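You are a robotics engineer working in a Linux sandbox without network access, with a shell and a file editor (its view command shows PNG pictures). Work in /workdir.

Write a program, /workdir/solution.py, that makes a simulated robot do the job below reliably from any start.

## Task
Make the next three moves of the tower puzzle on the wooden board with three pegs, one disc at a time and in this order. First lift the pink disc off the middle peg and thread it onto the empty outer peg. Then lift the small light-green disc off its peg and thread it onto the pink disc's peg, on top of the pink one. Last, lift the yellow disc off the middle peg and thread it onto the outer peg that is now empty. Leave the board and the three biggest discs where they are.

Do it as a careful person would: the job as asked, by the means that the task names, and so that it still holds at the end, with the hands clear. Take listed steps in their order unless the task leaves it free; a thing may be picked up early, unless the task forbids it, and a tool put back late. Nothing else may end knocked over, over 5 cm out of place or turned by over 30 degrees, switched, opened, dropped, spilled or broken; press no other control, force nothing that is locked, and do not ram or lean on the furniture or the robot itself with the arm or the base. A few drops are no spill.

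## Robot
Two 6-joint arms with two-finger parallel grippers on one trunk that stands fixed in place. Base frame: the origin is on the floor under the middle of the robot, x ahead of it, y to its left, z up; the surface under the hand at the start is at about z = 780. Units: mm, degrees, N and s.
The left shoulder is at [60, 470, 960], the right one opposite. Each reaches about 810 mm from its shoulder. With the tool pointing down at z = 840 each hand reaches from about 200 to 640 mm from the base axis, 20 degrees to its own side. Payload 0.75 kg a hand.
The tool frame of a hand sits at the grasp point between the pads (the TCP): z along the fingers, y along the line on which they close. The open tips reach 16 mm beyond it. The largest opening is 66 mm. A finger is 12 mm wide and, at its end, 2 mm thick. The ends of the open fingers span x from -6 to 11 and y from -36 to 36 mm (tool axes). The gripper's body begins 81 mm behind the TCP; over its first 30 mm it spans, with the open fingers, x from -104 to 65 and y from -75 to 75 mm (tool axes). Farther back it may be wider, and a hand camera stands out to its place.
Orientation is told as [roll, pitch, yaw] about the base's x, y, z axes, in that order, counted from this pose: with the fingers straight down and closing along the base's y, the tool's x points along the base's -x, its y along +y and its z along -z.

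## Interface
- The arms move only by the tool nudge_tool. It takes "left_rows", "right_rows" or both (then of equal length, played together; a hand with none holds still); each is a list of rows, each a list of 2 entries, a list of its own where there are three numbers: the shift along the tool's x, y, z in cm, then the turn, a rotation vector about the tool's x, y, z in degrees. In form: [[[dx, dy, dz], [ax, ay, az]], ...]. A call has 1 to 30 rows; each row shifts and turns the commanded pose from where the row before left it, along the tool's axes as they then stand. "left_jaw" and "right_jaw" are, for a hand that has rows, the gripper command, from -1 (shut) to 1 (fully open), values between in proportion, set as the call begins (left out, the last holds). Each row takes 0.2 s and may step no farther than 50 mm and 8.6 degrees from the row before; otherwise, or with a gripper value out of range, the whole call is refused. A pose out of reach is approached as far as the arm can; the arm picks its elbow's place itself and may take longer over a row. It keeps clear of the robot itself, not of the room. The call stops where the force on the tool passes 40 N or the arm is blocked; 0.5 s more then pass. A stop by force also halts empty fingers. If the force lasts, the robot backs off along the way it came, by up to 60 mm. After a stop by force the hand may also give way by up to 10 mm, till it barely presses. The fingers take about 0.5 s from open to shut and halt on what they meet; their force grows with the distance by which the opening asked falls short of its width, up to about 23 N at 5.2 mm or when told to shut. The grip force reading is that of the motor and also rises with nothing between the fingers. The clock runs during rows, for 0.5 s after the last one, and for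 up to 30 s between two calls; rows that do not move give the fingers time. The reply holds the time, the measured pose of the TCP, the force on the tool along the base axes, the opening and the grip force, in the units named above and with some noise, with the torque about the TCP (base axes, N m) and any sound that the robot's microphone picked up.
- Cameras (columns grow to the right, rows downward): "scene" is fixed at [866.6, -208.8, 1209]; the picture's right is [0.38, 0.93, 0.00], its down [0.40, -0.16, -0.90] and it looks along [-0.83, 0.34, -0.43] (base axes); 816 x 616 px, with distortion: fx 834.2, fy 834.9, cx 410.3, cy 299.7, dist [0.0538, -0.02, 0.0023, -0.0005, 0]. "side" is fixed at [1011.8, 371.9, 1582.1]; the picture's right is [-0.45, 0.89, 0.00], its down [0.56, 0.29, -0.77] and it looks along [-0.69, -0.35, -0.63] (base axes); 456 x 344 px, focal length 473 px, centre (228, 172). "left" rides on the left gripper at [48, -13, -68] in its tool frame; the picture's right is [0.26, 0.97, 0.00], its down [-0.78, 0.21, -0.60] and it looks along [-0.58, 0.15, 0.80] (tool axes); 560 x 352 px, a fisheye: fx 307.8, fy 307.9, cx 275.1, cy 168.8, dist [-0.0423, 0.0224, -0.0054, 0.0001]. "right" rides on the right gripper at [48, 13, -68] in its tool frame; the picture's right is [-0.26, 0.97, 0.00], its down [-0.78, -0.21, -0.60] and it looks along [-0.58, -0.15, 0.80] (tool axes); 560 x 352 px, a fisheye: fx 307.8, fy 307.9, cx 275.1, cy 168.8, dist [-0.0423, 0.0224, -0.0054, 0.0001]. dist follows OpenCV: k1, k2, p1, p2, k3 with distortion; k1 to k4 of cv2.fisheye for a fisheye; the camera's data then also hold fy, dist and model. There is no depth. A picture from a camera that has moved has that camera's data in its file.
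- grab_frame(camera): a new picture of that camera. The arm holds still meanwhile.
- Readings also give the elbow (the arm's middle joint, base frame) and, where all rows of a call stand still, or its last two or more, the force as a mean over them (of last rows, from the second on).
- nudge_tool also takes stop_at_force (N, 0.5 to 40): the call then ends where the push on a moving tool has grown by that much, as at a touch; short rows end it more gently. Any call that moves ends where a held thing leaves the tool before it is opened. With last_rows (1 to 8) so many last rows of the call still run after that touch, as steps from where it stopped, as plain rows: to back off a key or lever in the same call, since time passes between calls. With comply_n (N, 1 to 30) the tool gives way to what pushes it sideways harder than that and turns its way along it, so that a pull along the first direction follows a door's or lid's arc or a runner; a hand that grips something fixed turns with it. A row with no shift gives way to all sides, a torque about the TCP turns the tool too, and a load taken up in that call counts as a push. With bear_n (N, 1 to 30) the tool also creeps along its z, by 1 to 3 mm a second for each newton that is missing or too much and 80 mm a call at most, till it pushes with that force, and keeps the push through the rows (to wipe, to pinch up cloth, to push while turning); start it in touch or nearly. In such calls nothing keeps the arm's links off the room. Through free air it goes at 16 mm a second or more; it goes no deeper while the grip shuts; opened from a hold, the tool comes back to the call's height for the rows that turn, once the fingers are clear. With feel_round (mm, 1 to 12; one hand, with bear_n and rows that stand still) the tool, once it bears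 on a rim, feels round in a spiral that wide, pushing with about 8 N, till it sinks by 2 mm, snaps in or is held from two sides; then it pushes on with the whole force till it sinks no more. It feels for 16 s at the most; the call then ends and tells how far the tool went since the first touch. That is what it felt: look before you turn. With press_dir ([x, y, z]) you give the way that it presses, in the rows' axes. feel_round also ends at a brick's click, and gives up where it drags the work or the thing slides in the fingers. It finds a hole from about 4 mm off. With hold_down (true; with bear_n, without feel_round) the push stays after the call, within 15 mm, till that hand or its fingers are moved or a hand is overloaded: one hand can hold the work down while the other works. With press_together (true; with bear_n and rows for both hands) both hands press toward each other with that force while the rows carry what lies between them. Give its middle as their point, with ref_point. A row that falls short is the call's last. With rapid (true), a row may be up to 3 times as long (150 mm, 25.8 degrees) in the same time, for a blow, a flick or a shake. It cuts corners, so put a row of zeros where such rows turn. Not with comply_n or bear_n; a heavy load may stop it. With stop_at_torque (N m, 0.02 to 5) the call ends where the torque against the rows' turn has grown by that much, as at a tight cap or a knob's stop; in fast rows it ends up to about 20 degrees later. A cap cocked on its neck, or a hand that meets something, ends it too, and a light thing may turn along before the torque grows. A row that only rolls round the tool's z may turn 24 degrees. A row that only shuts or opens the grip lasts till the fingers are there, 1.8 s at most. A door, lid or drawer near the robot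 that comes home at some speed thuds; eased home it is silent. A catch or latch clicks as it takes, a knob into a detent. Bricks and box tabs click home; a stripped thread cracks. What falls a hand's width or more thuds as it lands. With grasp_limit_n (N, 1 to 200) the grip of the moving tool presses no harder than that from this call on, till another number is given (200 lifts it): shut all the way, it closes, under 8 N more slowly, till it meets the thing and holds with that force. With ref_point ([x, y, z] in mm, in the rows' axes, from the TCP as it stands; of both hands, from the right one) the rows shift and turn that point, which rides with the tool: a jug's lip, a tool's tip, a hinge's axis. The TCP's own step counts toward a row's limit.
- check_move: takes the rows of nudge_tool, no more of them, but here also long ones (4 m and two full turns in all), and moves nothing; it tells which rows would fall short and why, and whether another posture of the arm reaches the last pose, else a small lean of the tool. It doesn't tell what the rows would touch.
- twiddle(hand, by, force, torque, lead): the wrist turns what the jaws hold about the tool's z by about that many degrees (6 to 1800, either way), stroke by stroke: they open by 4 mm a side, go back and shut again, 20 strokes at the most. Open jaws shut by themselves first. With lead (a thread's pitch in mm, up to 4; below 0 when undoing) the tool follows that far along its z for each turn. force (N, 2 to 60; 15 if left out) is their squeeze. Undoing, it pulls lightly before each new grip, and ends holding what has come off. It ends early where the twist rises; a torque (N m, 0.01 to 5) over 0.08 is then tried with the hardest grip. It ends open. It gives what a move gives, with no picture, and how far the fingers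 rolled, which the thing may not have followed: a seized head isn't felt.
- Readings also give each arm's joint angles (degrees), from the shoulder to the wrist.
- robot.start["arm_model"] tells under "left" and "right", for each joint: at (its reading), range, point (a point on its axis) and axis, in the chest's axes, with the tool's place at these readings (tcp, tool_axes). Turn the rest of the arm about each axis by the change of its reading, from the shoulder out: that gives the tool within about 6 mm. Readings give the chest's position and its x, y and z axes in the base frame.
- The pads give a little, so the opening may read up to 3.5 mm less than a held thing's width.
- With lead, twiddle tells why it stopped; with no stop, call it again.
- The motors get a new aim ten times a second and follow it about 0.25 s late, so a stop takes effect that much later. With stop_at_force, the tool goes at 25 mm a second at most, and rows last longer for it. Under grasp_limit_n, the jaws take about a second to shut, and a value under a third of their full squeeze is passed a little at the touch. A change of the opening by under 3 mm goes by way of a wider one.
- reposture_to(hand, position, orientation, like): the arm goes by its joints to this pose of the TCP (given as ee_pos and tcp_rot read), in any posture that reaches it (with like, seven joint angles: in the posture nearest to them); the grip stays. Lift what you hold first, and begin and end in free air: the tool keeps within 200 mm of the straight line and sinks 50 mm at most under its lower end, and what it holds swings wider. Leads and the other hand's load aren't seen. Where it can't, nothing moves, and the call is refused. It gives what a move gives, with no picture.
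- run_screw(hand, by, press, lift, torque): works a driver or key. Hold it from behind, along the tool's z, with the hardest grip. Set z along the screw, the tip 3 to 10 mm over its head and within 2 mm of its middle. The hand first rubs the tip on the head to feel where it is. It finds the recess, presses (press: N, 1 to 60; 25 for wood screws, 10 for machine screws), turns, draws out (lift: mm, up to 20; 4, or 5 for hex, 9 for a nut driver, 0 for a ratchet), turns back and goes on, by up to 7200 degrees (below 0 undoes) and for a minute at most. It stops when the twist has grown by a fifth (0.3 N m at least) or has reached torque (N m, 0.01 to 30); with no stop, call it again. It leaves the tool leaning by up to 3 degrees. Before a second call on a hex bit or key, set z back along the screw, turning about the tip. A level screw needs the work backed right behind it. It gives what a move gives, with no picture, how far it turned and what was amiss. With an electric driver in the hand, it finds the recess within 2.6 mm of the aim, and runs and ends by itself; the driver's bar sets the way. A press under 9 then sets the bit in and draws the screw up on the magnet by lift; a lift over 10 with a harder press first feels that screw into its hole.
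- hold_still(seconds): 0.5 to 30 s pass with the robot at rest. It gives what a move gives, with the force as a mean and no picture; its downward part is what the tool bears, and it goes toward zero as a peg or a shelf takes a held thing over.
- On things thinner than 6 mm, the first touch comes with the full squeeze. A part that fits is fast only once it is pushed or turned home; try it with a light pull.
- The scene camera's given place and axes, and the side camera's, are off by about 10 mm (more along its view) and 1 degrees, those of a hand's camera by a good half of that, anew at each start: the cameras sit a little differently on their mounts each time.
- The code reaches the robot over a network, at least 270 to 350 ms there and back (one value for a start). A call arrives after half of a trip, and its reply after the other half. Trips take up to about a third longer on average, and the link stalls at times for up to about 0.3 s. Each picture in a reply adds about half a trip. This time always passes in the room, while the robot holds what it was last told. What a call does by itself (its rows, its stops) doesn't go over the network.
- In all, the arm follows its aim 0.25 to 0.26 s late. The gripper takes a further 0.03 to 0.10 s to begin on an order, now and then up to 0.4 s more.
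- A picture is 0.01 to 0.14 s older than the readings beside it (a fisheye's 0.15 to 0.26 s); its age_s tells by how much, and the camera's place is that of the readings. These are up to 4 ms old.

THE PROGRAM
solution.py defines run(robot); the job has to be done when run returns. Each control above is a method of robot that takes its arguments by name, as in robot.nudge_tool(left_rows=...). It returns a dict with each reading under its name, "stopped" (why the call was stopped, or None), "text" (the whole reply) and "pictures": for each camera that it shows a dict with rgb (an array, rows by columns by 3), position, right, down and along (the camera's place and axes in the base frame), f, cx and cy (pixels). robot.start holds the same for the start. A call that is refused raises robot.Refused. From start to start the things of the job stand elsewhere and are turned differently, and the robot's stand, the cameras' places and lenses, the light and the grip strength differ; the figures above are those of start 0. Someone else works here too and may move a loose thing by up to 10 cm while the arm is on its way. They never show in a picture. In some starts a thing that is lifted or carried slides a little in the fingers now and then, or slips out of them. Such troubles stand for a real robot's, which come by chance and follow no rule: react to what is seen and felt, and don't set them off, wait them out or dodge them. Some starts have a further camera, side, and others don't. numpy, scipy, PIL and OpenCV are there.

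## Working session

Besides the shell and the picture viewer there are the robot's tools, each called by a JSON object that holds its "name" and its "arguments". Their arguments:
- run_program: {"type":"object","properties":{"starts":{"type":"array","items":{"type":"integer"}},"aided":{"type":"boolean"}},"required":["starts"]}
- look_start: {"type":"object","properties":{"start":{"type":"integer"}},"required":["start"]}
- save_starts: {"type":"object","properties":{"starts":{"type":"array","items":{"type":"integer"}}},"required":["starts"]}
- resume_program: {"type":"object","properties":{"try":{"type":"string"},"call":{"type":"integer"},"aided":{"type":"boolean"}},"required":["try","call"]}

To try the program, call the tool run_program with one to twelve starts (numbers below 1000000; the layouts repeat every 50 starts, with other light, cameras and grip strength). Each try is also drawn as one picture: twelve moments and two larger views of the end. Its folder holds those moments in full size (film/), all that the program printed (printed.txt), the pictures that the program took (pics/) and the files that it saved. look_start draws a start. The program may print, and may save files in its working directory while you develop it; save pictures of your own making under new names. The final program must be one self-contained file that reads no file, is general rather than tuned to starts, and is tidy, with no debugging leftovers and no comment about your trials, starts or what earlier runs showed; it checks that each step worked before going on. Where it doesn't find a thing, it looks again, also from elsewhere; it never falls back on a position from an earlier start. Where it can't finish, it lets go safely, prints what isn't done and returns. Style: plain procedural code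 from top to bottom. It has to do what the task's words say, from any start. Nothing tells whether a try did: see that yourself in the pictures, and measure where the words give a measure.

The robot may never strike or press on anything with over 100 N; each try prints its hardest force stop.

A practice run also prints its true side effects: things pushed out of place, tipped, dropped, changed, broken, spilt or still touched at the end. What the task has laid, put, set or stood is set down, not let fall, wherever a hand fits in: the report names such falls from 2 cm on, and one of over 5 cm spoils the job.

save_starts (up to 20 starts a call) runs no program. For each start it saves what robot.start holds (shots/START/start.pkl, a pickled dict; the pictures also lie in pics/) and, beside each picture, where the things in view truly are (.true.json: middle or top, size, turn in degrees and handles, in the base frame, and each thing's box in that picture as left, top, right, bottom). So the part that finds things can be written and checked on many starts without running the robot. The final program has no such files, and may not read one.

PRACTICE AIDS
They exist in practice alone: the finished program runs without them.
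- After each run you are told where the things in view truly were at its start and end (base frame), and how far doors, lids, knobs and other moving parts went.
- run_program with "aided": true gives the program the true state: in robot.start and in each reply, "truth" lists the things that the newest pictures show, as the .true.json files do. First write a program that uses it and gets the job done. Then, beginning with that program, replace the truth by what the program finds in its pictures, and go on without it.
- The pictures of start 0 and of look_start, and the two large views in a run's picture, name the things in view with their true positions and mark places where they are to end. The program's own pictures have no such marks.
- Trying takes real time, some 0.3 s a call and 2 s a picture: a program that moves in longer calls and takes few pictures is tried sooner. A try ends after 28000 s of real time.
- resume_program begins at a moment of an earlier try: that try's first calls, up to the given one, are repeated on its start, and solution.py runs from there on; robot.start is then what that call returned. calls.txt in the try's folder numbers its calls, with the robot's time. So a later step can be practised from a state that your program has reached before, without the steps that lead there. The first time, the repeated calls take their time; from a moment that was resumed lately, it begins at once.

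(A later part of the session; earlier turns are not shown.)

```bash
cd /workdir && ls && wc -l parts/*.py
```

```text
an1.py
brief.py
build.py
colstat.pkl
colstat.py
colstat2.py
colstat3.py
colstat4.py
cover.py
dbg
dev.py
evalcol.py
evalexp.py
evalheld.py
exp1.py
exp2.py
expo.py
fing.py
gripstat.py
inhand.py
kin.py
lib.py
margins.py
mkfault.py
mkref.py
mkref2.py
mkresume.py
mont.py
mounts.pkl
moved.py
parts
parts_v1
parts_v2
parts_v3
parts_v4
parts_v5
parts_v6
pics
plantest.py
rank.py
refit.py
refs.pkl
refs008.pkl
refs009.pkl
refs016.pkl
refs017.pkl
refs023.pkl
refs024.pkl
rolls.py
runlib.py
runs
shape.py
sheet.py
shots
show.py
solution.py
start0
starttab.json
stress.py
summ.py
t1.py
t10.py
t11.py
t12.py
t2.py
t3.py
t4.py
t5.py
t6.py
t7.py
t8.py
t9.py
   58 parts/a_head.py
   79 parts/b_geom.py
  522 parts/c_vision.py
  305 parts/d_arm.py
  485 parts/e_job.py
  141 parts/z_dev.py
 1590 total
```

```bash
cd /workdir && cat parts/a_head.py parts/b_geom.py
```

```text
"""Three moves of the tower puzzle, guided by the camera on the working hand.

The pegs are longer than the fingers, so the hand works leaning. A model of the puzzle is fitted
to the outlines in each picture; that tells where the fingers and the held disc are in relation
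to the pegs, whatever the arm's own readings say. Units are mm and degrees.
"""
import cv2
import numpy as np
from scipy.spatial.transform import Rotation

# The puzzle. Its frame has the origin at the foot of the middle peg, z up and y along the row of
# pegs; the pegs are numbered -1, 0 and 1 along y, and the light-green disc begins on peg -1.
PEG_GAP, PEG_RADIUS, PEG_HEIGHT, PEG_ROUND = 68.0, 5.4, 132.8, 4.7
BOARD_HALF, BOARD_THICK, BOARD_CORNER = (39.5, 100.2), 12.0, 3.0
DISC_THICK, DISC_ROUND = 15.3, 7.6
DISC_RADIUS = {"blue": 28.8, "orange": 26.7, "green": 24.3, "yellow": 21.9, "pink": 19.6, "light-green": 17.2}
TABLE_Z = 780.0
OVER_PEGS = PEG_HEIGHT + 25.0

# The job: what the pegs bear at first, from the bottom up, and each move's disc and peg.
FIRST_STACKS = {-1: ("light-green",), 0: ("blue", "orange", "green", "yellow", "pink"), 1: ()}
MOVES = (("pink", 1), ("light-green", 1), ("yellow", -1))
ATTEMPTS, RETRIES = 8, 5
LOST_SIGHT, BOARD_MOVED = "the camera has lost sight of it", "the board has been moved"

# In the puzzle's frame: where a lost disc is looked for (the board's picture, the fixed cameras, then
# spots of the table), and where a disc may be laid aside.
SEARCH_SPOTS = (None, "scene", "side", (0, 120), (0, -120), (110, 0), (-110, 0), (0, 0),
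                (-110, 220), (-110, -220), (110, 220), (110, -220), (-220, 0), (220, 0))
FREE_SPOTS = ((-85, -60), (-85, 60), (0, -150), (0, 150), (85, -60), (85, 60))

# Colours: middle and half width of the hue, least and greatest saturation.
COLOURS = {"blue": (210, 20, 0.42, 1.1), "orange": (15, 10, 0.58, 1.1), "green": (112, 20, 0.48, 1.1),
           "yellow": (57, 11, 0.52, 1.1), "pink": (351, 15, 0.38, 1.1), "light-green": (86, 18, 0.30, 0.61),
           "peg": (31, 13, 0.24, 0.60), "board": (20, 35, 0.04, 0.25)}
MOST_EXPOSURE, GLARE, TIP_WORTH = 1.65, 0.5, 3.0

# The hand, in its tool frame. A finger's corners and edges count y outward from its pad.
FINGER = np.array([[-1.1, 0, 16], [8.85, 0, 16], [-1.1, 1.7, 16], [8.85, 1.7, 16],
                   [-23.5, 5.9, -50], [22.4, 5.9, -50], [-23.5, 29.9, -50], [22.4, 29.9, -50]])
FINGER_ROOT = np.array([[x, y, z] for x in (-25, 22) for y, z in ((8, -50), (26, -38), (40, -50), (40, -80), (8, -80))])
FINGER_EDGES = ((0, 1, 0.15, 0.85, 8), (0, 4, 0.03, 1.0, 30), (3, 7, 0.03, 0.7, 24))
HAND_BOXES = (((-25, 37), (-75, 75), (-111, -81)), ((35, 65), (-28, 28), (-105, -75)),
              ((-25, 25), (-30, 30), (-220, -111)), ((-104, -90), (-23, 23), (-135, -95)),
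              ((-90, -75), (-23, 23), (-135, -101)), ((-75, -25), (-23, 23), (-135, -109)))
GRIP_POINT = np.array([4.8, 0.0, 10.8])
FULL_OPENING, GRIP_FORCE = 66.0, 8.0
TOOL_DOWN = np.diag([-1.0, 1.0, -1.0])
UP = np.array([0.0, 0.0, 1.0])

# The arm. A joint comes to rest beside its command: by about PLAY_MIDDLE, less or plus PLAY_HALF
# after a forward or a backward move (degrees; both are corrected from the readings as it goes).
JOINTS = [0, 1, 3, 4, 5, 6]
STILL = [[0, 0, 0], [0, 0, 0]]
PLAY_MIDDLE = np.array([0.0, 0.7, -0.2, -0.15, 0.3, 0.1])
PLAY_HALF = np.array([0.15, 1.2, 0.57, 0.22, 0.21, 0.2])
UPPER_ARM, FOREARM, WRIST_LENGTH, WRIST_REACH = 306.0, 300.0, 200.0, 597.0
PLATFORM_FRONT, PLATFORM_TOP = 172.0, 834.0


# ---------------------------------------------------------------- poses and cameras

def turn(vector):
    """Rotation matrix of a rotation vector in radians."""
    return cv2.Rodrigues(np.asarray(vector, float))[0]


def turn_of(matrix):
    """Rotation vector, in radians, of a rotation matrix."""
    return Rotation.from_matrix(matrix).as_rotvec()


def pose(rotation, position):
    result = np.eye(4)
    result[:3, :3], result[:3, 3] = rotation, position
    return result


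def inverse(frame):
    return pose(frame[:3, :3].T, -frame[:3, :3].T @ frame[:3, 3])


def apply(frame, points):
    return np.asarray(points, float) @ frame[:3, :3].T + frame[:3, 3]


def nudged(six):
    """The small motion made of a shift (mm) and a rotation vector (radians)."""
    return pose(turn(six[3:6]), six[:3])


def six_of(frame):
    return np.r_[frame[:3, 3], turn_of(frame[:3, :3])]


def angle_between(first, second):
    """The angle, in degrees, between two rotations or the rotations of two poses."""
    return np.degrees(np.linalg.norm(turn_of(first[:3, :3].T @ second[:3, :3])))


def unit(vectors):
    return vectors / (np.linalg.norm(vectors, axis=-1, keepdims=True) + 1e-12)


def camera_pose(picture):
    """The camera's stated pose in the base frame (x right, y down, z along the view)."""
    u, _, v = np.linalg.svd(np.array([picture["right"], picture["down"], picture["along"]], float).T)
    return pose(u @ v, picture["position"])


def project(picture, points):
    """Pixels of points that are given in the camera's frame."""
    k = picture.get("dist", np.zeros(5))
    x, y, z = points[..., 0], points[..., 1], points[..., 2]
    if picture.get("model") == "fisheye":
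        r = np.hypot(x, y) + 1e-9
        t = np.minimum(np.arctan2(r, z), 1.5)
        t2 = t * t
        scale = t * (1 + t2 * (k[0] + t2 * (k[1] + t2 * (k[2] + t2 * k[3])))) / r
        a, b = x * scale, y * scale
    else:
        z = np.maximum(z, 0.8 * np.hypot(x, y) + 1e-9)
        x, y = x / z, y / z
        r2 = x * x + y * y
        scale = 1 + r2 * (k[0] + r2 * (k[1] + r2 * k[4]))
        a = x * scale + 2 * k[2] * x * y + k[3] * (r2 + 2 * x * x)
        b = y * scale + k[2] * (r2 + 2 * y * y) + 2 * k[3] * x * y
    return np.stack([picture["f"] * a + picture["cx"], picture.get("fy", picture["f"]) * b + picture["cy"]], -1)


def pixel_ray(picture, pixel):
    """Unit direction, in the camera's frame, that a pixel looks along."""
    slope = np.zeros(2)
    for _ in range(25):
        miss = (np.asarray(pixel) - project(picture, np.r_[slope, 1.0])) / picture["f"]
        slope += miss * (1 + 0.5 * slope @ slope if picture.get("model") == "fisheye" else 1)
    return unit(np.r_[slope, 1.0])
```

```bash
cd /workdir && cat parts/c_vision.py
```

```text
# ---------------------------------------------------------------- the puzzle's outlines

def rounded_cylinder(radius, rounding, low, high, round_below=True):
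    """Points on an upright cylinder whose rims are rounded."""
    arc = np.radians(np.linspace(0, 90, 8))
    rho, rise = radius - rounding * (1 - np.cos(arc)), rounding * (1 - np.sin(arc))
    rho, z = (np.r_[rho, rho], np.r_[high - rise, low + rise]) if round_below else (np.r_[rho, radius], np.r_[high - rise, low])
    around = np.linspace(0, 2 * np.pi, 56 if radius > 10 else 24, endpoint=False)[:, None]
    return np.stack([rho * np.cos(around), rho * np.sin(around), z + 0 * around], -1).reshape(-1, 3)


def disc_points(name):
    return rounded_cylinder(DISC_RADIUS[name], DISC_ROUND, -DISC_THICK / 2, DISC_THICK / 2)


def peg_foot(peg):
    return np.array([0.0, PEG_GAP * peg, 0.0])


def resting_pose(peg, level):
    return pose(np.eye(3), peg_foot(peg) + UP * DISC_THICK * (level + 0.5))


def peg_near(point, within):
    """The peg whose axis passes that near to a point of the puzzle's frame, or None."""
    peg = int(np.clip(round(point[1] / PEG_GAP), -1, 1))
    return peg if np.linalg.norm((point - peg_foot(peg))[:2]) < within else None


def puzzle_parts(discs, eye):
    """The puzzle as convex parts, in the order in which they hide each other as seen from eye.

    discs maps a disc's name to its pose in the puzzle's frame. A peg is cut where discs ring it.
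    """
    corner = rounded_cylinder(BOARD_CORNER, 1.0, -BOARD_THICK, 0.0)
    corner[:, :2] += np.sign(corner[:, :2] + 1e-9) * (np.array(BOARD_HALF) - BOARD_CORNER)
    parts = [{"name": "board", "points": corner, "order": (-1e9, 0)}]
    for name, frame in discs.items():
        centre = frame[:3, 3]
        peg = peg_near(centre, 6)
        column = centre if peg is None else peg_foot(peg)
        parts.append({"name": name, "points": apply(frame, disc_points(name)),
                      "order": (-np.linalg.norm((column - eye)[:2]), -abs(centre[2] - eye[2]))})
    for peg in (-1, 0, 1):
        foot = peg_foot(peg)
        rings = sorted(f[2, 3] for f in discs.values() if peg_near(f[:3, 3], 6) == peg)
        lows = [0.0] + [z + DISC_THICK / 2 for z in rings]
        highs = [min(z - DISC_THICK / 2, PEG_HEIGHT) for z in rings] + [PEG_HEIGHT]
        for low, high in zip(lows, highs):
            if high - low > 5:
                free_top = high >= PEG_HEIGHT
                points = foot + rounded_cylinder(PEG_RADIUS, PEG_ROUND if free_top else 0.01, low, high, False)
                parts.append({"name": "peg", "points": points, "span": (low + 2, high + (1 if free_top else -2)),
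                              "order": (-np.linalg.norm((foot - eye)[:2]), -abs(np.clip(eye[2], low, high) - eye[2]))})
    return sorted(parts, key=lambda part: part["order"])


def finger_corners(opening, side, shape=FINGER):
    return (shape + [0, opening / 2, 0]) * [1, side, 1]


def outline(points, spacing):
    """Points round the outline of a convex part (camera frame), spacing radians apart as seen."""
    rays = unit(points)
    ahead = unit(rays.mean(0))
    for _ in range(50):
        if (rays @ ahead).min() > 0.05:
            break
        ahead = unit(ahead + 0.1 * rays[np.argmin(rays @ ahead)])
    across = unit(np.cross([0.3, 0.9, 0.1], ahead))
    flat = rays @ np.array([across, np.cross(ahead, across)]).T / np.maximum(rays @ ahead, 0.02)[:, None]
    hull = cv2.convexHull((1000 * flat).astype(np.float32), returnPoints=False)[:, 0]
    hull = np.r_[hull, hull[0]]
    way = np.r_[0, np.cumsum(np.linalg.norm(np.diff(rays[hull], axis=0), axis=1))]
    marks = np.linspace(0, way[-1], max(12, int(way[-1] / spacing)), endpoint=False)
    return np.stack([np.interp(marks, way, points[hull, axis]) for axis in range(3)], -1)


def pixel_normals(pixels):
    """Outward normals of a closed outline."""
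    along = np.roll(pixels, -1, 0) - np.roll(pixels, 1, 0)
    area = np.sum(pixels[:, 0] * along[:, 1] - pixels[:, 1] * along[:, 0])
    return unit(along[:, ::-1] * [1, -1]) * np.sign(area)


def colour_index(name):
    return list(COLOURS).index(name)


def fill(canvas, pixels, value):
    cv2.fillPoly(canvas, [np.round(pixels * 8).astype(np.int32)], value, shift=3)


def lookup(image, pixels):
    """Nearest-pixel values; pixels beyond the border take the border's value."""
    return image[np.clip(np.round(pixels[..., 1]).astype(int), 0, image.shape[0] - 1),
                 np.clip(np.round(pixels[..., 0]).astype(int), 0, image.shape[1] - 1)]


def in_picture(picture, pixels, margin):
    height, width = picture["rgb"].shape[:2]
    return ((pixels[..., 0] > margin) & (pixels[..., 0] < width - 1 - margin)
            & (pixels[..., 1] > margin) & (pixels[..., 1] < height - 1 - margin))


def draw_parts(picture, view, discs, spacing):
    """The parts with their outlines, and a map of the part that each pixel should show (-1 for none).

    view is the puzzle's pose in the camera's frame.
    """
    parts = puzzle_parts(discs, inverse(view)[:3, 3])
    labels = np.full(picture["rgb"].shape[:2], -1, np.int16)
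    for index, part in enumerate(parts):
        part["rim"] = outline(apply(view, part["points"]), spacing / picture["f"])
        part["pixels"] = project(picture, part["rim"])
        fill(labels, part["pixels"], index)
    return parts, labels


def visible_outlines(picture, view, discs, spacing=4.0):
    """Samples of the outlines that the camera should see, each with its colour and its worth."""
    parts, labels = draw_parts(picture, view, discs, spacing)
    names = np.array([part["name"] for part in parts] + ["none"])
    found = []
    for index, part in enumerate(parts):
        name, rim, pixels = part["name"], part["rim"], part["pixels"]
        normals, z = pixel_normals(pixels), apply(inverse(view), rim)[:, 2]
        behind = lookup(labels, pixels + 3 * normals)
        keep = (in_picture(picture, pixels, 4) & (lookup(labels, pixels - 2.5 * normals) == index)
                & (behind < index) & (names[behind] != name) & (rim[:, 2] > 10))
        worth = np.full(len(rim), 0.5 if name == "board" else 1.0)
        if name == "peg":
            keep &= (z > part["span"][0]) & (z < part["span"][1])
            worth[z > PEG_HEIGHT - 2.5] = TIP_WORTH
        elif name in discs:
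            # An underside close over another disc mirrors it and shows no true edge.
            centre = discs[name][:3, 3]
            if any(0 < np.linalg.norm(centre - frame[:3, 3]) < 32 and frame[2, 3] < centre[2] for frame in discs.values()):
                keep &= z > centre[2] - 0.4 * DISC_THICK
        if "fingers" in picture:
            between = np.abs(apply(picture["mount"], rim)[:, 1]) < picture["opening"] / 2 - 1
            keep &= between | ~lookup(picture["fingers"], pixels)
        found.append((rim[keep], pixels[keep], normals[keep], np.full(keep.sum(), colour_index(name)), worth[keep]))
    return dict(zip(("points", "pixels", "normals", "colours", "worth"), map(np.concatenate, zip(*found))))


def discs_present(picture, view, discs):
    """Whether every disc that should be in plain sight has some disc's colour in the picture."""
    parts, labels = draw_parts(picture, view, discs, 8.0)
    labels[picture.get("fingers", False)] = -1
    coloured = picture["maps"][:len(DISC_RADIUS)].max(0)
    shown = [coloured[labels == index] for index, part in enumerate(parts) if part["name"] in discs]
    return all(values.mean() > 0.25 for values in shown if len(values) > 150)


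# ---------------------------------------------------------------- fitting the model to a picture

def colour_cast(rgb):
    """The tint that the camera gives to the room, which is mostly grey."""
    pixels = rgb[::3, ::3].reshape(-1, 3)
    least, most = pixels.min(1), pixels.max(1)
    greys = np.vstack([pixels[(least > 15) & (most < 240) & (most < 1.6 * least)], np.ones((1, 3), np.float32)])
    return np.median(greys / greys[:, 1:2], 0)


def colour_map(rgb, clipped, name):
    """How well each pixel shows a colour (0 to 1). A clipped channel may be brighter than it reads."""
    middle, half, least, most = COLOURS[name]
    own = cv2.cvtColor(np.float32([[[middle, least + 0.15, 1]]]), cv2.COLOR_HSV2RGB)[0, 0]
    rgb, bright = rgb.copy(), clipped.any(-1)
    exposure = (rgb[bright] / own).max(-1, keepdims=True)
    rgb[bright] += (exposure * own - rgb[bright]) * clipped[bright] * np.clip((MOST_EXPOSURE - exposure) / 0.1, 0, 1)
    hue, saturation, value = cv2.split(cv2.cvtColor(rgb, cv2.COLOR_RGB2HSV))
    off = np.abs((hue - middle + 180) % 360 - 180)
    darkest = 0.36 if name == "board" else 0.12
    if name in DISC_RADIUS:
        least = least * (1 - GLARE * np.clip((value - 0.8) / 0.15, 0, 1))
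    return (np.clip((half - off) / 6 + 0.5, 0, 1) * np.clip((saturation - least) / 0.08 + 0.5, 0, 1)
            * np.clip((most - saturation) / 0.08 + 0.5, 0, 1) * np.clip((value - darkest) / 0.08 + 0.5, 0, 1))


def prepare(picture, mount=None, opening=0.0, margin=5):
    """Adds maps of the puzzle's colours and, for a hand's camera, the area that the fingers cover."""
    picture = dict(picture)
    smooth = cv2.GaussianBlur(picture["rgb"].astype(np.float32), (0, 0), 0.7)
    picture["smooth"] = smooth / colour_cast(smooth)
    clipped = np.clip((smooth - 238) / 10, 0, 1)
    picture["maps"] = np.array([colour_map(picture["smooth"] / 255, clipped, name) for name in COLOURS], np.float32)
    if mount is not None:
        covered = np.zeros(smooth.shape[:2], np.uint8)
        for side, shape in ((-1, FINGER), (1, FINGER), (-1, FINGER_ROOT), (1, FINGER_ROOT)):
            corners = apply(inverse(mount), finger_corners(opening, side, shape))
            fill(covered, project(picture, outline(corners, 0.02)), 1)
        kernel = cv2.getStructuringElement(cv2.MORPH_ELLIPSE, (2 * margin + 1,) * 2)
        picture.update(mount=mount, opening=opening, fingers=cv2.dilate(covered, kernel) > 0)
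    return picture


def profiles(image, pixels, normals, offsets):
    """Image values along each normal, averaged over a short stretch of the outline."""
    total = 0
    for aside in (-1.2, 0.0, 1.2):
        grid = (pixels + aside * normals[:, ::-1] * [1, -1])[:, None] + offsets[:, None] * normals[:, None]
        grid = grid.astype(np.float32)
        total = total + cv2.remap(image, grid[..., 0], grid[..., 1], cv2.INTER_LINEAR, borderMode=cv2.BORDER_REPLICATE)
    return total / 3


def peak_offsets(strength, score, offsets):
    """Per row: the place, refined between samples, of the peak of strength that scores best."""
    rows = np.arange(len(score))
    peaks = np.zeros(score.shape, bool)
    peaks[:, 1:-1] = (strength[:, 1:-1] >= strength[:, :-2]) & (strength[:, 1:-1] > strength[:, 2:])
    best = np.clip(np.argmax(score * peaks, 1), 1, len(offsets) - 2)
    before, at, after = (strength[rows, best + step] for step in (-1, 0, 1))
    shift = np.clip(0.5 * (before - after) / np.minimum(before - 2 * at + after, -1e-6), -1, 1)
    return offsets[best] + shift * (offsets[1] - offsets[0]), (score * peaks)[rows, best]


def find_edges(picture, samples, reach):
    """How far out along its normal each sample's edge lies, and how clear that edge is (0 to 1).

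    A disc's very rim mirrors what is near it, so its colour is also looked for a little deeper in.
    """
    offsets = np.arange(-reach - 8, reach + 8.01, 0.5)
    pixels, normals = samples["pixels"], samples["normals"]
    colour = profiles(picture["smooth"], pixels, normals, offsets)
    belongs = np.zeros(colour.shape[:2], np.float32)
    for index in np.unique(samples["colours"]):
        own = samples["colours"] == index
        belongs[own] = profiles(picture["maps"][index], pixels[own], normals[own], offsets)
    change = colour[:, 17:-15] - colour[:, 15:-17]
    grey = change.mean(-1, keepdims=True)
    strength = np.sqrt(np.sum((change - grey) ** 2, -1) * 4 + grey[..., 0] ** 2)
    sums = np.cumsum(belongs, 1)
    deep, inside = (sums[:, 6:-26] - sums[:, :-32]) / 6, (sums[:, 14:-18] - sums[:, 8:-24]) / 6
    outside = (sums[:, 24:-8] - sums[:, 18:-14]) / 6
    offsets = offsets[16:-16]
    score = (np.clip(np.maximum(inside, 0.6 * deep + 0.4 * inside) - outside, 0, 1)
             * strength / (strength + 8) * (1 - 0.3 * (offsets / reach) ** 2))
    return peak_offsets(strength, score, offsets)


def pixel_slopes(picture, samples):
    """Pixels that each sample moves along its normal per mm of shift in the camera's frame."""
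    points = samples["points"]
    moved = project(picture, points[:, None] + 0.05 * np.eye(3)) - project(picture, points)[:, None]
    return np.einsum("nij,nj->ni", moved, samples["normals"]) / 0.05


def robust_step(slopes, misses, weights, prior_weight, prior_miss, scale):
    """Least-squares step with a prior, in which samples that miss by much more than scale don't count."""
    step = np.zeros(slopes.shape[1])
    for width in (3 * scale, 2 * scale, scale, scale):
        weighted = slopes.T * (weights / (1 + ((misses - slopes @ step) / width) ** 2) ** 2)
        step = np.linalg.solve(weighted @ slopes + prior_weight, weighted @ misses + prior_weight @ prior_miss)
    return step


def shifted_disc(frame, change):
    """A disc's pose after a shift (mm) and a tilt about x and y (radians)."""
    return pose(turn(np.r_[change[3:5], 0]) @ frame[:3, :3], frame[:3, 3] + change[:3])


def fit_puzzle(picture, view, discs, spread, loose, reaches=(10, 6, 4, 3, 3)):
    """Refines the puzzle's pose in the camera's frame and the poses of the discs.

    spread gives how far off view may be (mm, degrees). loose gives for a disc that is on no stack
    how far off it may be (mm sideways, mm in height, degrees of tilt).
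    """
    first_view, first_discs, discs = view, discs, dict(discs)
    sigma = [spread[0]] * 3 + [np.radians(spread[1])] * 3
    for name in discs:
        sideways, height, tilt = loose.get(name, (1.0, 0.05, 0.05))
        sigma += [sideways, sideways, height, np.radians(tilt), np.radians(tilt)]
    prior_weight = np.diag(1 / np.square(sigma))
    for reach in reaches:
        samples = visible_outlines(picture, view, discs)
        if len(samples["points"]) < 12:
            return None
        misses, clear = find_edges(picture, samples, reach)
        along = pixel_slopes(picture, samples)
        slopes = np.zeros((len(misses), len(sigma)))
        slopes[:, :6] = np.c_[along, np.cross(samples["points"], along)]
        prior_miss = [six_of(first_view @ inverse(view))]
        for index, name in enumerate(discs):
            own = samples["colours"] == colour_index(name)
            push = along[own] @ view[:3, :3]
            lever = apply(inverse(view), samples["points"][own]) - discs[name][:3, 3]
            slopes[own, 6 + 5 * index:11 + 5 * index] = np.c_[push, np.cross(lever, push)[:, :2]]
            prior_miss.append(np.r_[first_discs[name][:3, 3] - discs[name][:3, 3],
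                                    np.cross(discs[name][:3, 2], first_discs[name][:3, 2])[:2]])
        weights = np.clip(clear - 0.15, 0, 0.6) * np.minimum(samples["worth"], 1)
        step = robust_step(slopes, misses, weights, prior_weight, np.concatenate(prior_miss), max(1.0, reach / 3))
        for index, name in enumerate(discs):
            discs[name] = shifted_disc(discs[name], step[6 + 5 * index:11 + 5 * index])
        view = nudged(step) @ view
    samples["good"] = (clear > 0.2) & (np.abs(misses - slopes @ step) < 1.5)
    return {"view": view, "discs": discs, "samples": samples}


def share_seen(fit, *names):
    """The share of the named parts' outlines that was found, and the number of samples looked for."""
    own = np.isin(fit["samples"]["colours"], [colour_index(name) for name in names])
    return fit["samples"]["good"][own].sum() / max(own.sum(), 1), own.sum()


def credit(fit, stacked):
    """How well a fit bears out the board, the pegs and the stacked discs; 0 if it is not to be trusted."""
    if fit is None:
        return 0
    samples = fit["samples"]
    own = np.isin(samples["colours"], [colour_index(name) for name in ("board", "peg", *stacked)])
    good, worth = samples["good"][own], samples["worth"][own]
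    peg_share, peg_count = share_seen(fit, "peg")
    tips = good[worth == TIP_WORTH]
    height_unknown = peg_count > 0.7 * len(good) and len(tips) > 7 and tips.mean() < 0.25
    if peg_share < 0.65 or peg_count < 20 or good.mean() < 0.6 or height_unknown:
        return 0
    return max(worth @ np.where(good, 1, -1.5), 1)


def agreement(picture, samples, frames, depth):
    """For each candidate motion of the samples: how well the colours inside and outside match."""
    rays = unit(samples["points"])
    outward = np.c_[samples["normals"], np.zeros(len(rays))]
    outward = unit(outward - rays * np.sum(outward * rays, 1, keepdims=True)) * depth
    height, width = picture["rgb"].shape[:2]
    values = []
    for points in (samples["points"] - outward, samples["points"] + outward):
        pixels = project(picture, np.einsum("fij,nj->fni", frames[:, :3, :3], points) + frames[:, None, :3, 3])
        rows, columns = np.clip(pixels[..., 1] + 0.5, 0, height - 1), np.clip(pixels[..., 0] + 0.5, 0, width - 1)
        values.append(picture["maps"][samples["colours"], rows.astype(int), columns.astype(int)]
                      * in_picture(picture, pixels, 0))
    return (values[0] * (1 - 0.6 * values[1])) @ samples["worth"]


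def search_view(picture, view, discs, shift, swing, rounds=8):
    """A view near the given one (shift in mm, swing in degrees) whose colours match best."""
    random = np.random.default_rng(0)
    sigma = np.r_[shift, shift, 2 * shift, np.radians([swing] * 3)]
    for _ in range(rounds):
        samples = visible_outlines(picture, view, discs, 8.0)
        if len(samples["points"]) < 10:
            break
        middle = samples["points"].mean(0)
        across = unit(np.cross([0, 1, 0], middle))
        about = pose(np.array([across, np.cross(unit(middle), across), unit(middle)]).T, middle)
        trials = np.vstack([np.zeros(6), random.normal(size=(250, 6)) * sigma])
        frames = np.tile(np.eye(4), (len(trials), 1, 1))
        frames[:, :3, :3], frames[:, :3, 3] = Rotation.from_rotvec(trials[:, 3:]).as_matrix(), trials[:, :3]
        best = trials[np.argsort(-agreement(picture, samples, about @ frames @ inverse(about), 3.0))[:12]]
        view = about @ nudged(best.mean(0)) @ inverse(about) @ view
        sigma = 0.45 * sigma + 0.55 * best.std(0)
    return view


# ---------------------------------------------------------------- finding the puzzle and the fingers

def colour_blobs(picture, name, most=3):
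    """Middle pixels and areas of the largest patches of a colour."""
    mask = (picture["maps"][colour_index(name)] > 0.5).astype(np.uint8)
    _, _, stats, middles = cv2.connectedComponentsWithStats(cv2.morphologyEx(mask, cv2.MORPH_OPEN, np.ones((2, 2))))
    areas = stats[1:, cv2.CC_STAT_AREA]
    return [(middles[1 + index], areas[index]) for index in np.argsort(-areas)[:most] if areas[index] >= 12]


def find_puzzle(picture, camera, discs):
    """Searches the whole picture for the puzzle. Gives its pose in the camera's frame, or None.

    camera is the camera's rough pose in the base frame.
    """
    blobs = {name: colour_blobs(picture, name, 4) for name in ("blue", "orange", "green")}
    seeds = []
    for name, others in (("orange", ("blue", "green")), ("blue", ("orange", "green")), ("green", ("orange", "blue"))):
        for pixel, area in blobs[name]:
            near = sum(any(np.linalg.norm(pixel - other) < 2 * np.sqrt(area) + 8 for other, _ in blobs[kind])
                       for kind in others)
            if near and all(np.linalg.norm(pixel - seed[1]) > 3 * np.sqrt(area) for seed in seeds):
                seeds.append((name, pixel))
    guesses = []
    for name, pixel in seeds[:3]:
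        ray = camera[:3, :3] @ pixel_ray(picture, pixel)
        drop = TABLE_Z + BOARD_THICK + discs[name][2, 3] - camera[2, 3]
        middle = camera[:3, 3] + ray * drop / min(ray[2], -0.08)
        about = pose(np.eye(3), apply(inverse(camera), middle))
        frames = np.array([about @ nudged(np.r_[about[:3, 3] * farther, unit(about[:3, 3]) * np.radians(roll)])
                           @ inverse(about) for farther in np.linspace(-0.24, 0.24, 9) for roll in (-5, 0, 5)])
        for yaw in np.radians(np.arange(0, 360, 12)):
            view = inverse(camera) @ pose(turn(UP * yaw), middle - UP * discs[name][2, 3])
            samples = visible_outlines(picture, view, discs, 6.0)
            if len(samples["points"]) >= 10:
                scores = agreement(picture, samples, frames, 4.0)
                guesses.append((scores.max() / np.sqrt(len(samples["points"])), frames[np.argmax(scores)] @ view))
    fits = [fit_puzzle(picture, search_view(picture, view, discs, 5.0, 4.0, 6), discs, (20, 5), {})
            for _, view in sorted(guesses, key=lambda guess: -guess[0])[:5]]
    return best_view([fit for fit in fits if fit and discs_present(picture, fit["view"], discs)], discs)


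def best_view(fits, stacked):
    """The view of the fit with the most credit, or None if none has any."""
    credits = [credit(fit, stacked) for fit in fits]
    return fits[np.argmax(credits)]["view"] if any(credits) else None


def search_disc(picture, view, frame, name, shift, swing):
    """A pose near the given one (shift in mm, swing in degrees) in which a disc best covers its colour."""
    gain = picture["maps"][colour_index(name)] - 0.4
    hidden = (picture["maps"][colour_index("peg")] > 0.5) | picture.get("fingers", False)
    gain[hidden] = np.maximum(gain[hidden], 0)
    random, points = np.random.default_rng(0), disc_points(name)[::3]
    sigma = np.r_[[shift] * 3, np.radians([swing] * 2)]
    for _ in range(8):
        trials, scores = random.normal(size=(80, 5)) * sigma, []
        for trial in trials:
            pixels = project(picture, apply(view @ shifted_disc(frame, trial), points))
            covered = cv2.fillConvexPoly(np.zeros(gain.shape, np.uint8), cv2.convexHull(np.round(pixels).astype(np.int32)), 1)
            scores.append(cv2.mean(gain, covered)[0] * cv2.countNonZero(covered))
        best = trials[np.argsort(scores)[-8:]]
        frame, sigma = shifted_disc(frame, best.mean(0)), 0.45 * sigma + 0.55 * best.std(0)
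    return frame


def fit_disc(picture, view, discs, name, frame, doubt):
    """Refines one disc's pose. Gives the share of its outline that was found, and the pose."""
    fit = fit_puzzle(picture, view, {**discs, name: frame}, (0.01, 0.001), {name: doubt})
    if fit is None or share_seen(fit, name)[1] < 12:
        return 0.0, frame
    return share_seen(fit, name)[0], fit["discs"][name]


def follow_disc(picture, view, discs, name, frame):
    """Like fit_disc, for a disc that may have shifted or turned a good deal. In doubt, it has not."""
    best = fit_disc(picture, view, discs, name, frame, (3, 3, 6))
    if best[0] < 0.9:
        unmoved = fit_disc(picture, view, discs, name, frame, (0.2, 0.2, 0.3))
        best = best if best[0] > unmoved[0] + 0.05 else unmoved
    for shift, swing in ((4, 8), (7, 30)):
        if best[0] < 0.85:
            other = fit_disc(picture, view, discs, name, search_disc(picture, view, frame, name, shift, swing), (3, 3, 6))
            best = other if other[0] > best[0] + 0.08 else best
    return best


def spot_stray(picture, view, discs, name):
    """The pose of a disc that lies loose on the board or the table, or None."""
    eye, best = inverse(view), (0.7, None)
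    for pixel, _ in colour_blobs(picture, name, 4):
        ray = eye[:3, :3] @ pixel_ray(picture, pixel)
        for floor in (0.0, -BOARD_THICK):
            centre = eye[:3, 3] + ray * (floor + DISC_THICK / 2 - eye[2, 3]) / min(ray[2], -0.01)
            if np.all(np.abs(centre[:2]) < BOARD_HALF):
                break
        if np.linalg.norm(centre) > 400:
            continue
        share, frame = fit_disc(picture, view, discs, name, pose(np.eye(3), centre), (6, 1, 2))
        if share < 0.85:
            leaning_share, leaning_frame = follow_disc(picture, view, discs, name, frame)
            highest = 75 if np.all(np.abs(leaning_frame[:2, 3]) < np.array(BOARD_HALF) + 15) else 20
            if leaning_share > share + 0.1 and DISC_THICK / 2 - BOARD_THICK < leaning_frame[2, 3] < highest:
                share, frame = leaning_share, leaning_frame
        share -= np.linalg.norm(centre) / 2500
        if share > best[0] and peg_near(frame[:3, 3], 10) is None:
            best = (share, frame)
    return best[1]


def finger_edges(picture, mount, opening):
    """Samples of the fingers' straight edges as the hand's camera sees them."""
    points, ahead = [], []
    for side in (-1, 1):
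        corners = apply(inverse(mount), finger_corners(opening, side))
        for start, end, first, last, count in FINGER_EDGES:
            way = np.linspace(first, last, count)[:, None]
            points.append(corners[start] + way * (corners[end] - corners[start]))
            ahead.append(points[-1] + 0.01 * (corners[end] - corners[start]))
    points = np.vstack(points)
    pixels = project(picture, points)
    return {"points": points, "pixels": pixels,
            "normals": unit(project(picture, np.vstack(ahead)) - pixels)[:, ::-1] * [1, -1]}


def measure_mount(shots, stated):
    """The camera's true pose in the tool frame, from the fingers in shots of (picture, opening)."""
    logs = [cv2.GaussianBlur(np.log(p["rgb"].mean(2).astype(np.float32) + 8), (0, 0), 1.0) for p, _ in shots]
    soft = [cv2.GaussianBlur(image, (0, 0), 1.5) for image in logs]
    slopes = [np.dstack([cv2.Sobel(s, cv2.CV_32F, 1, 0), cv2.Sobel(s, cv2.CV_32F, 0, 1)]) / 8 for s in soft]
    mount = stated
    for extent, pitch in ((15.0, 1.5), (2.0, 0.5)):
        steps = np.arange(-extent, extent + 0.01, pitch)
        shifts = np.stack(np.meshgrid(steps, steps, steps), -1).reshape(-1, 3)
        score = 0
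        for (picture, opening), slope in zip(shots, slopes):
            edges = finger_edges(picture, mount, opening)
            pixels = project(picture, edges["points"] + shifts[:, None])
            rise = lookup(slope, pixels)
            across = np.abs(np.sum(rise * edges["normals"], -1))
            along = np.abs(np.sum(rise * edges["normals"][:, ::-1] * [1, -1], -1))
            strength = np.clip(across - 2 * along, 0, None)
            score = score + strength / (strength + 0.015) * in_picture(picture, pixels, 2)
        per_finger = score.reshape(len(shifts), 2, -1).sum(2)
        mount = mount @ pose(np.eye(3), -shifts[np.argmax(per_finger.prod(1))])
    prior_weight = np.diag(1 / np.square([6.0] * 3 + [np.radians(0.5)] * 3))
    for reach in (5, 4, 3, 2, 2):
        offsets = np.arange(-reach - 1, reach + 1.01, 0.5)
        rows = []
        for (picture, opening), image in zip(shots, logs):
            edges = finger_edges(picture, mount, opening)
            values = profiles(image, edges["pixels"], edges["normals"], offsets)
            strength = np.abs(values[:, 2:] - values[:, :-2])
            score = strength / (strength + 0.03) * (1 - 0.5 * (offsets[1:-1] / reach) ** 2)
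            misses, clear = peak_offsets(strength, score, offsets[1:-1])
            along = pixel_slopes(picture, edges)
            rows.append((np.c_[along, np.cross(edges["points"], along)], misses,
                         clear * in_picture(picture, edges["pixels"], 4)))
        jacobian, misses, clear = map(np.concatenate, zip(*rows))
        step = robust_step(jacobian, misses, clear / len(shots), prior_weight,
                           six_of(inverse(stated) @ mount), max(1.0, reach / 2.5))
        mount = mount @ inverse(nudged(step))
    return mount
```

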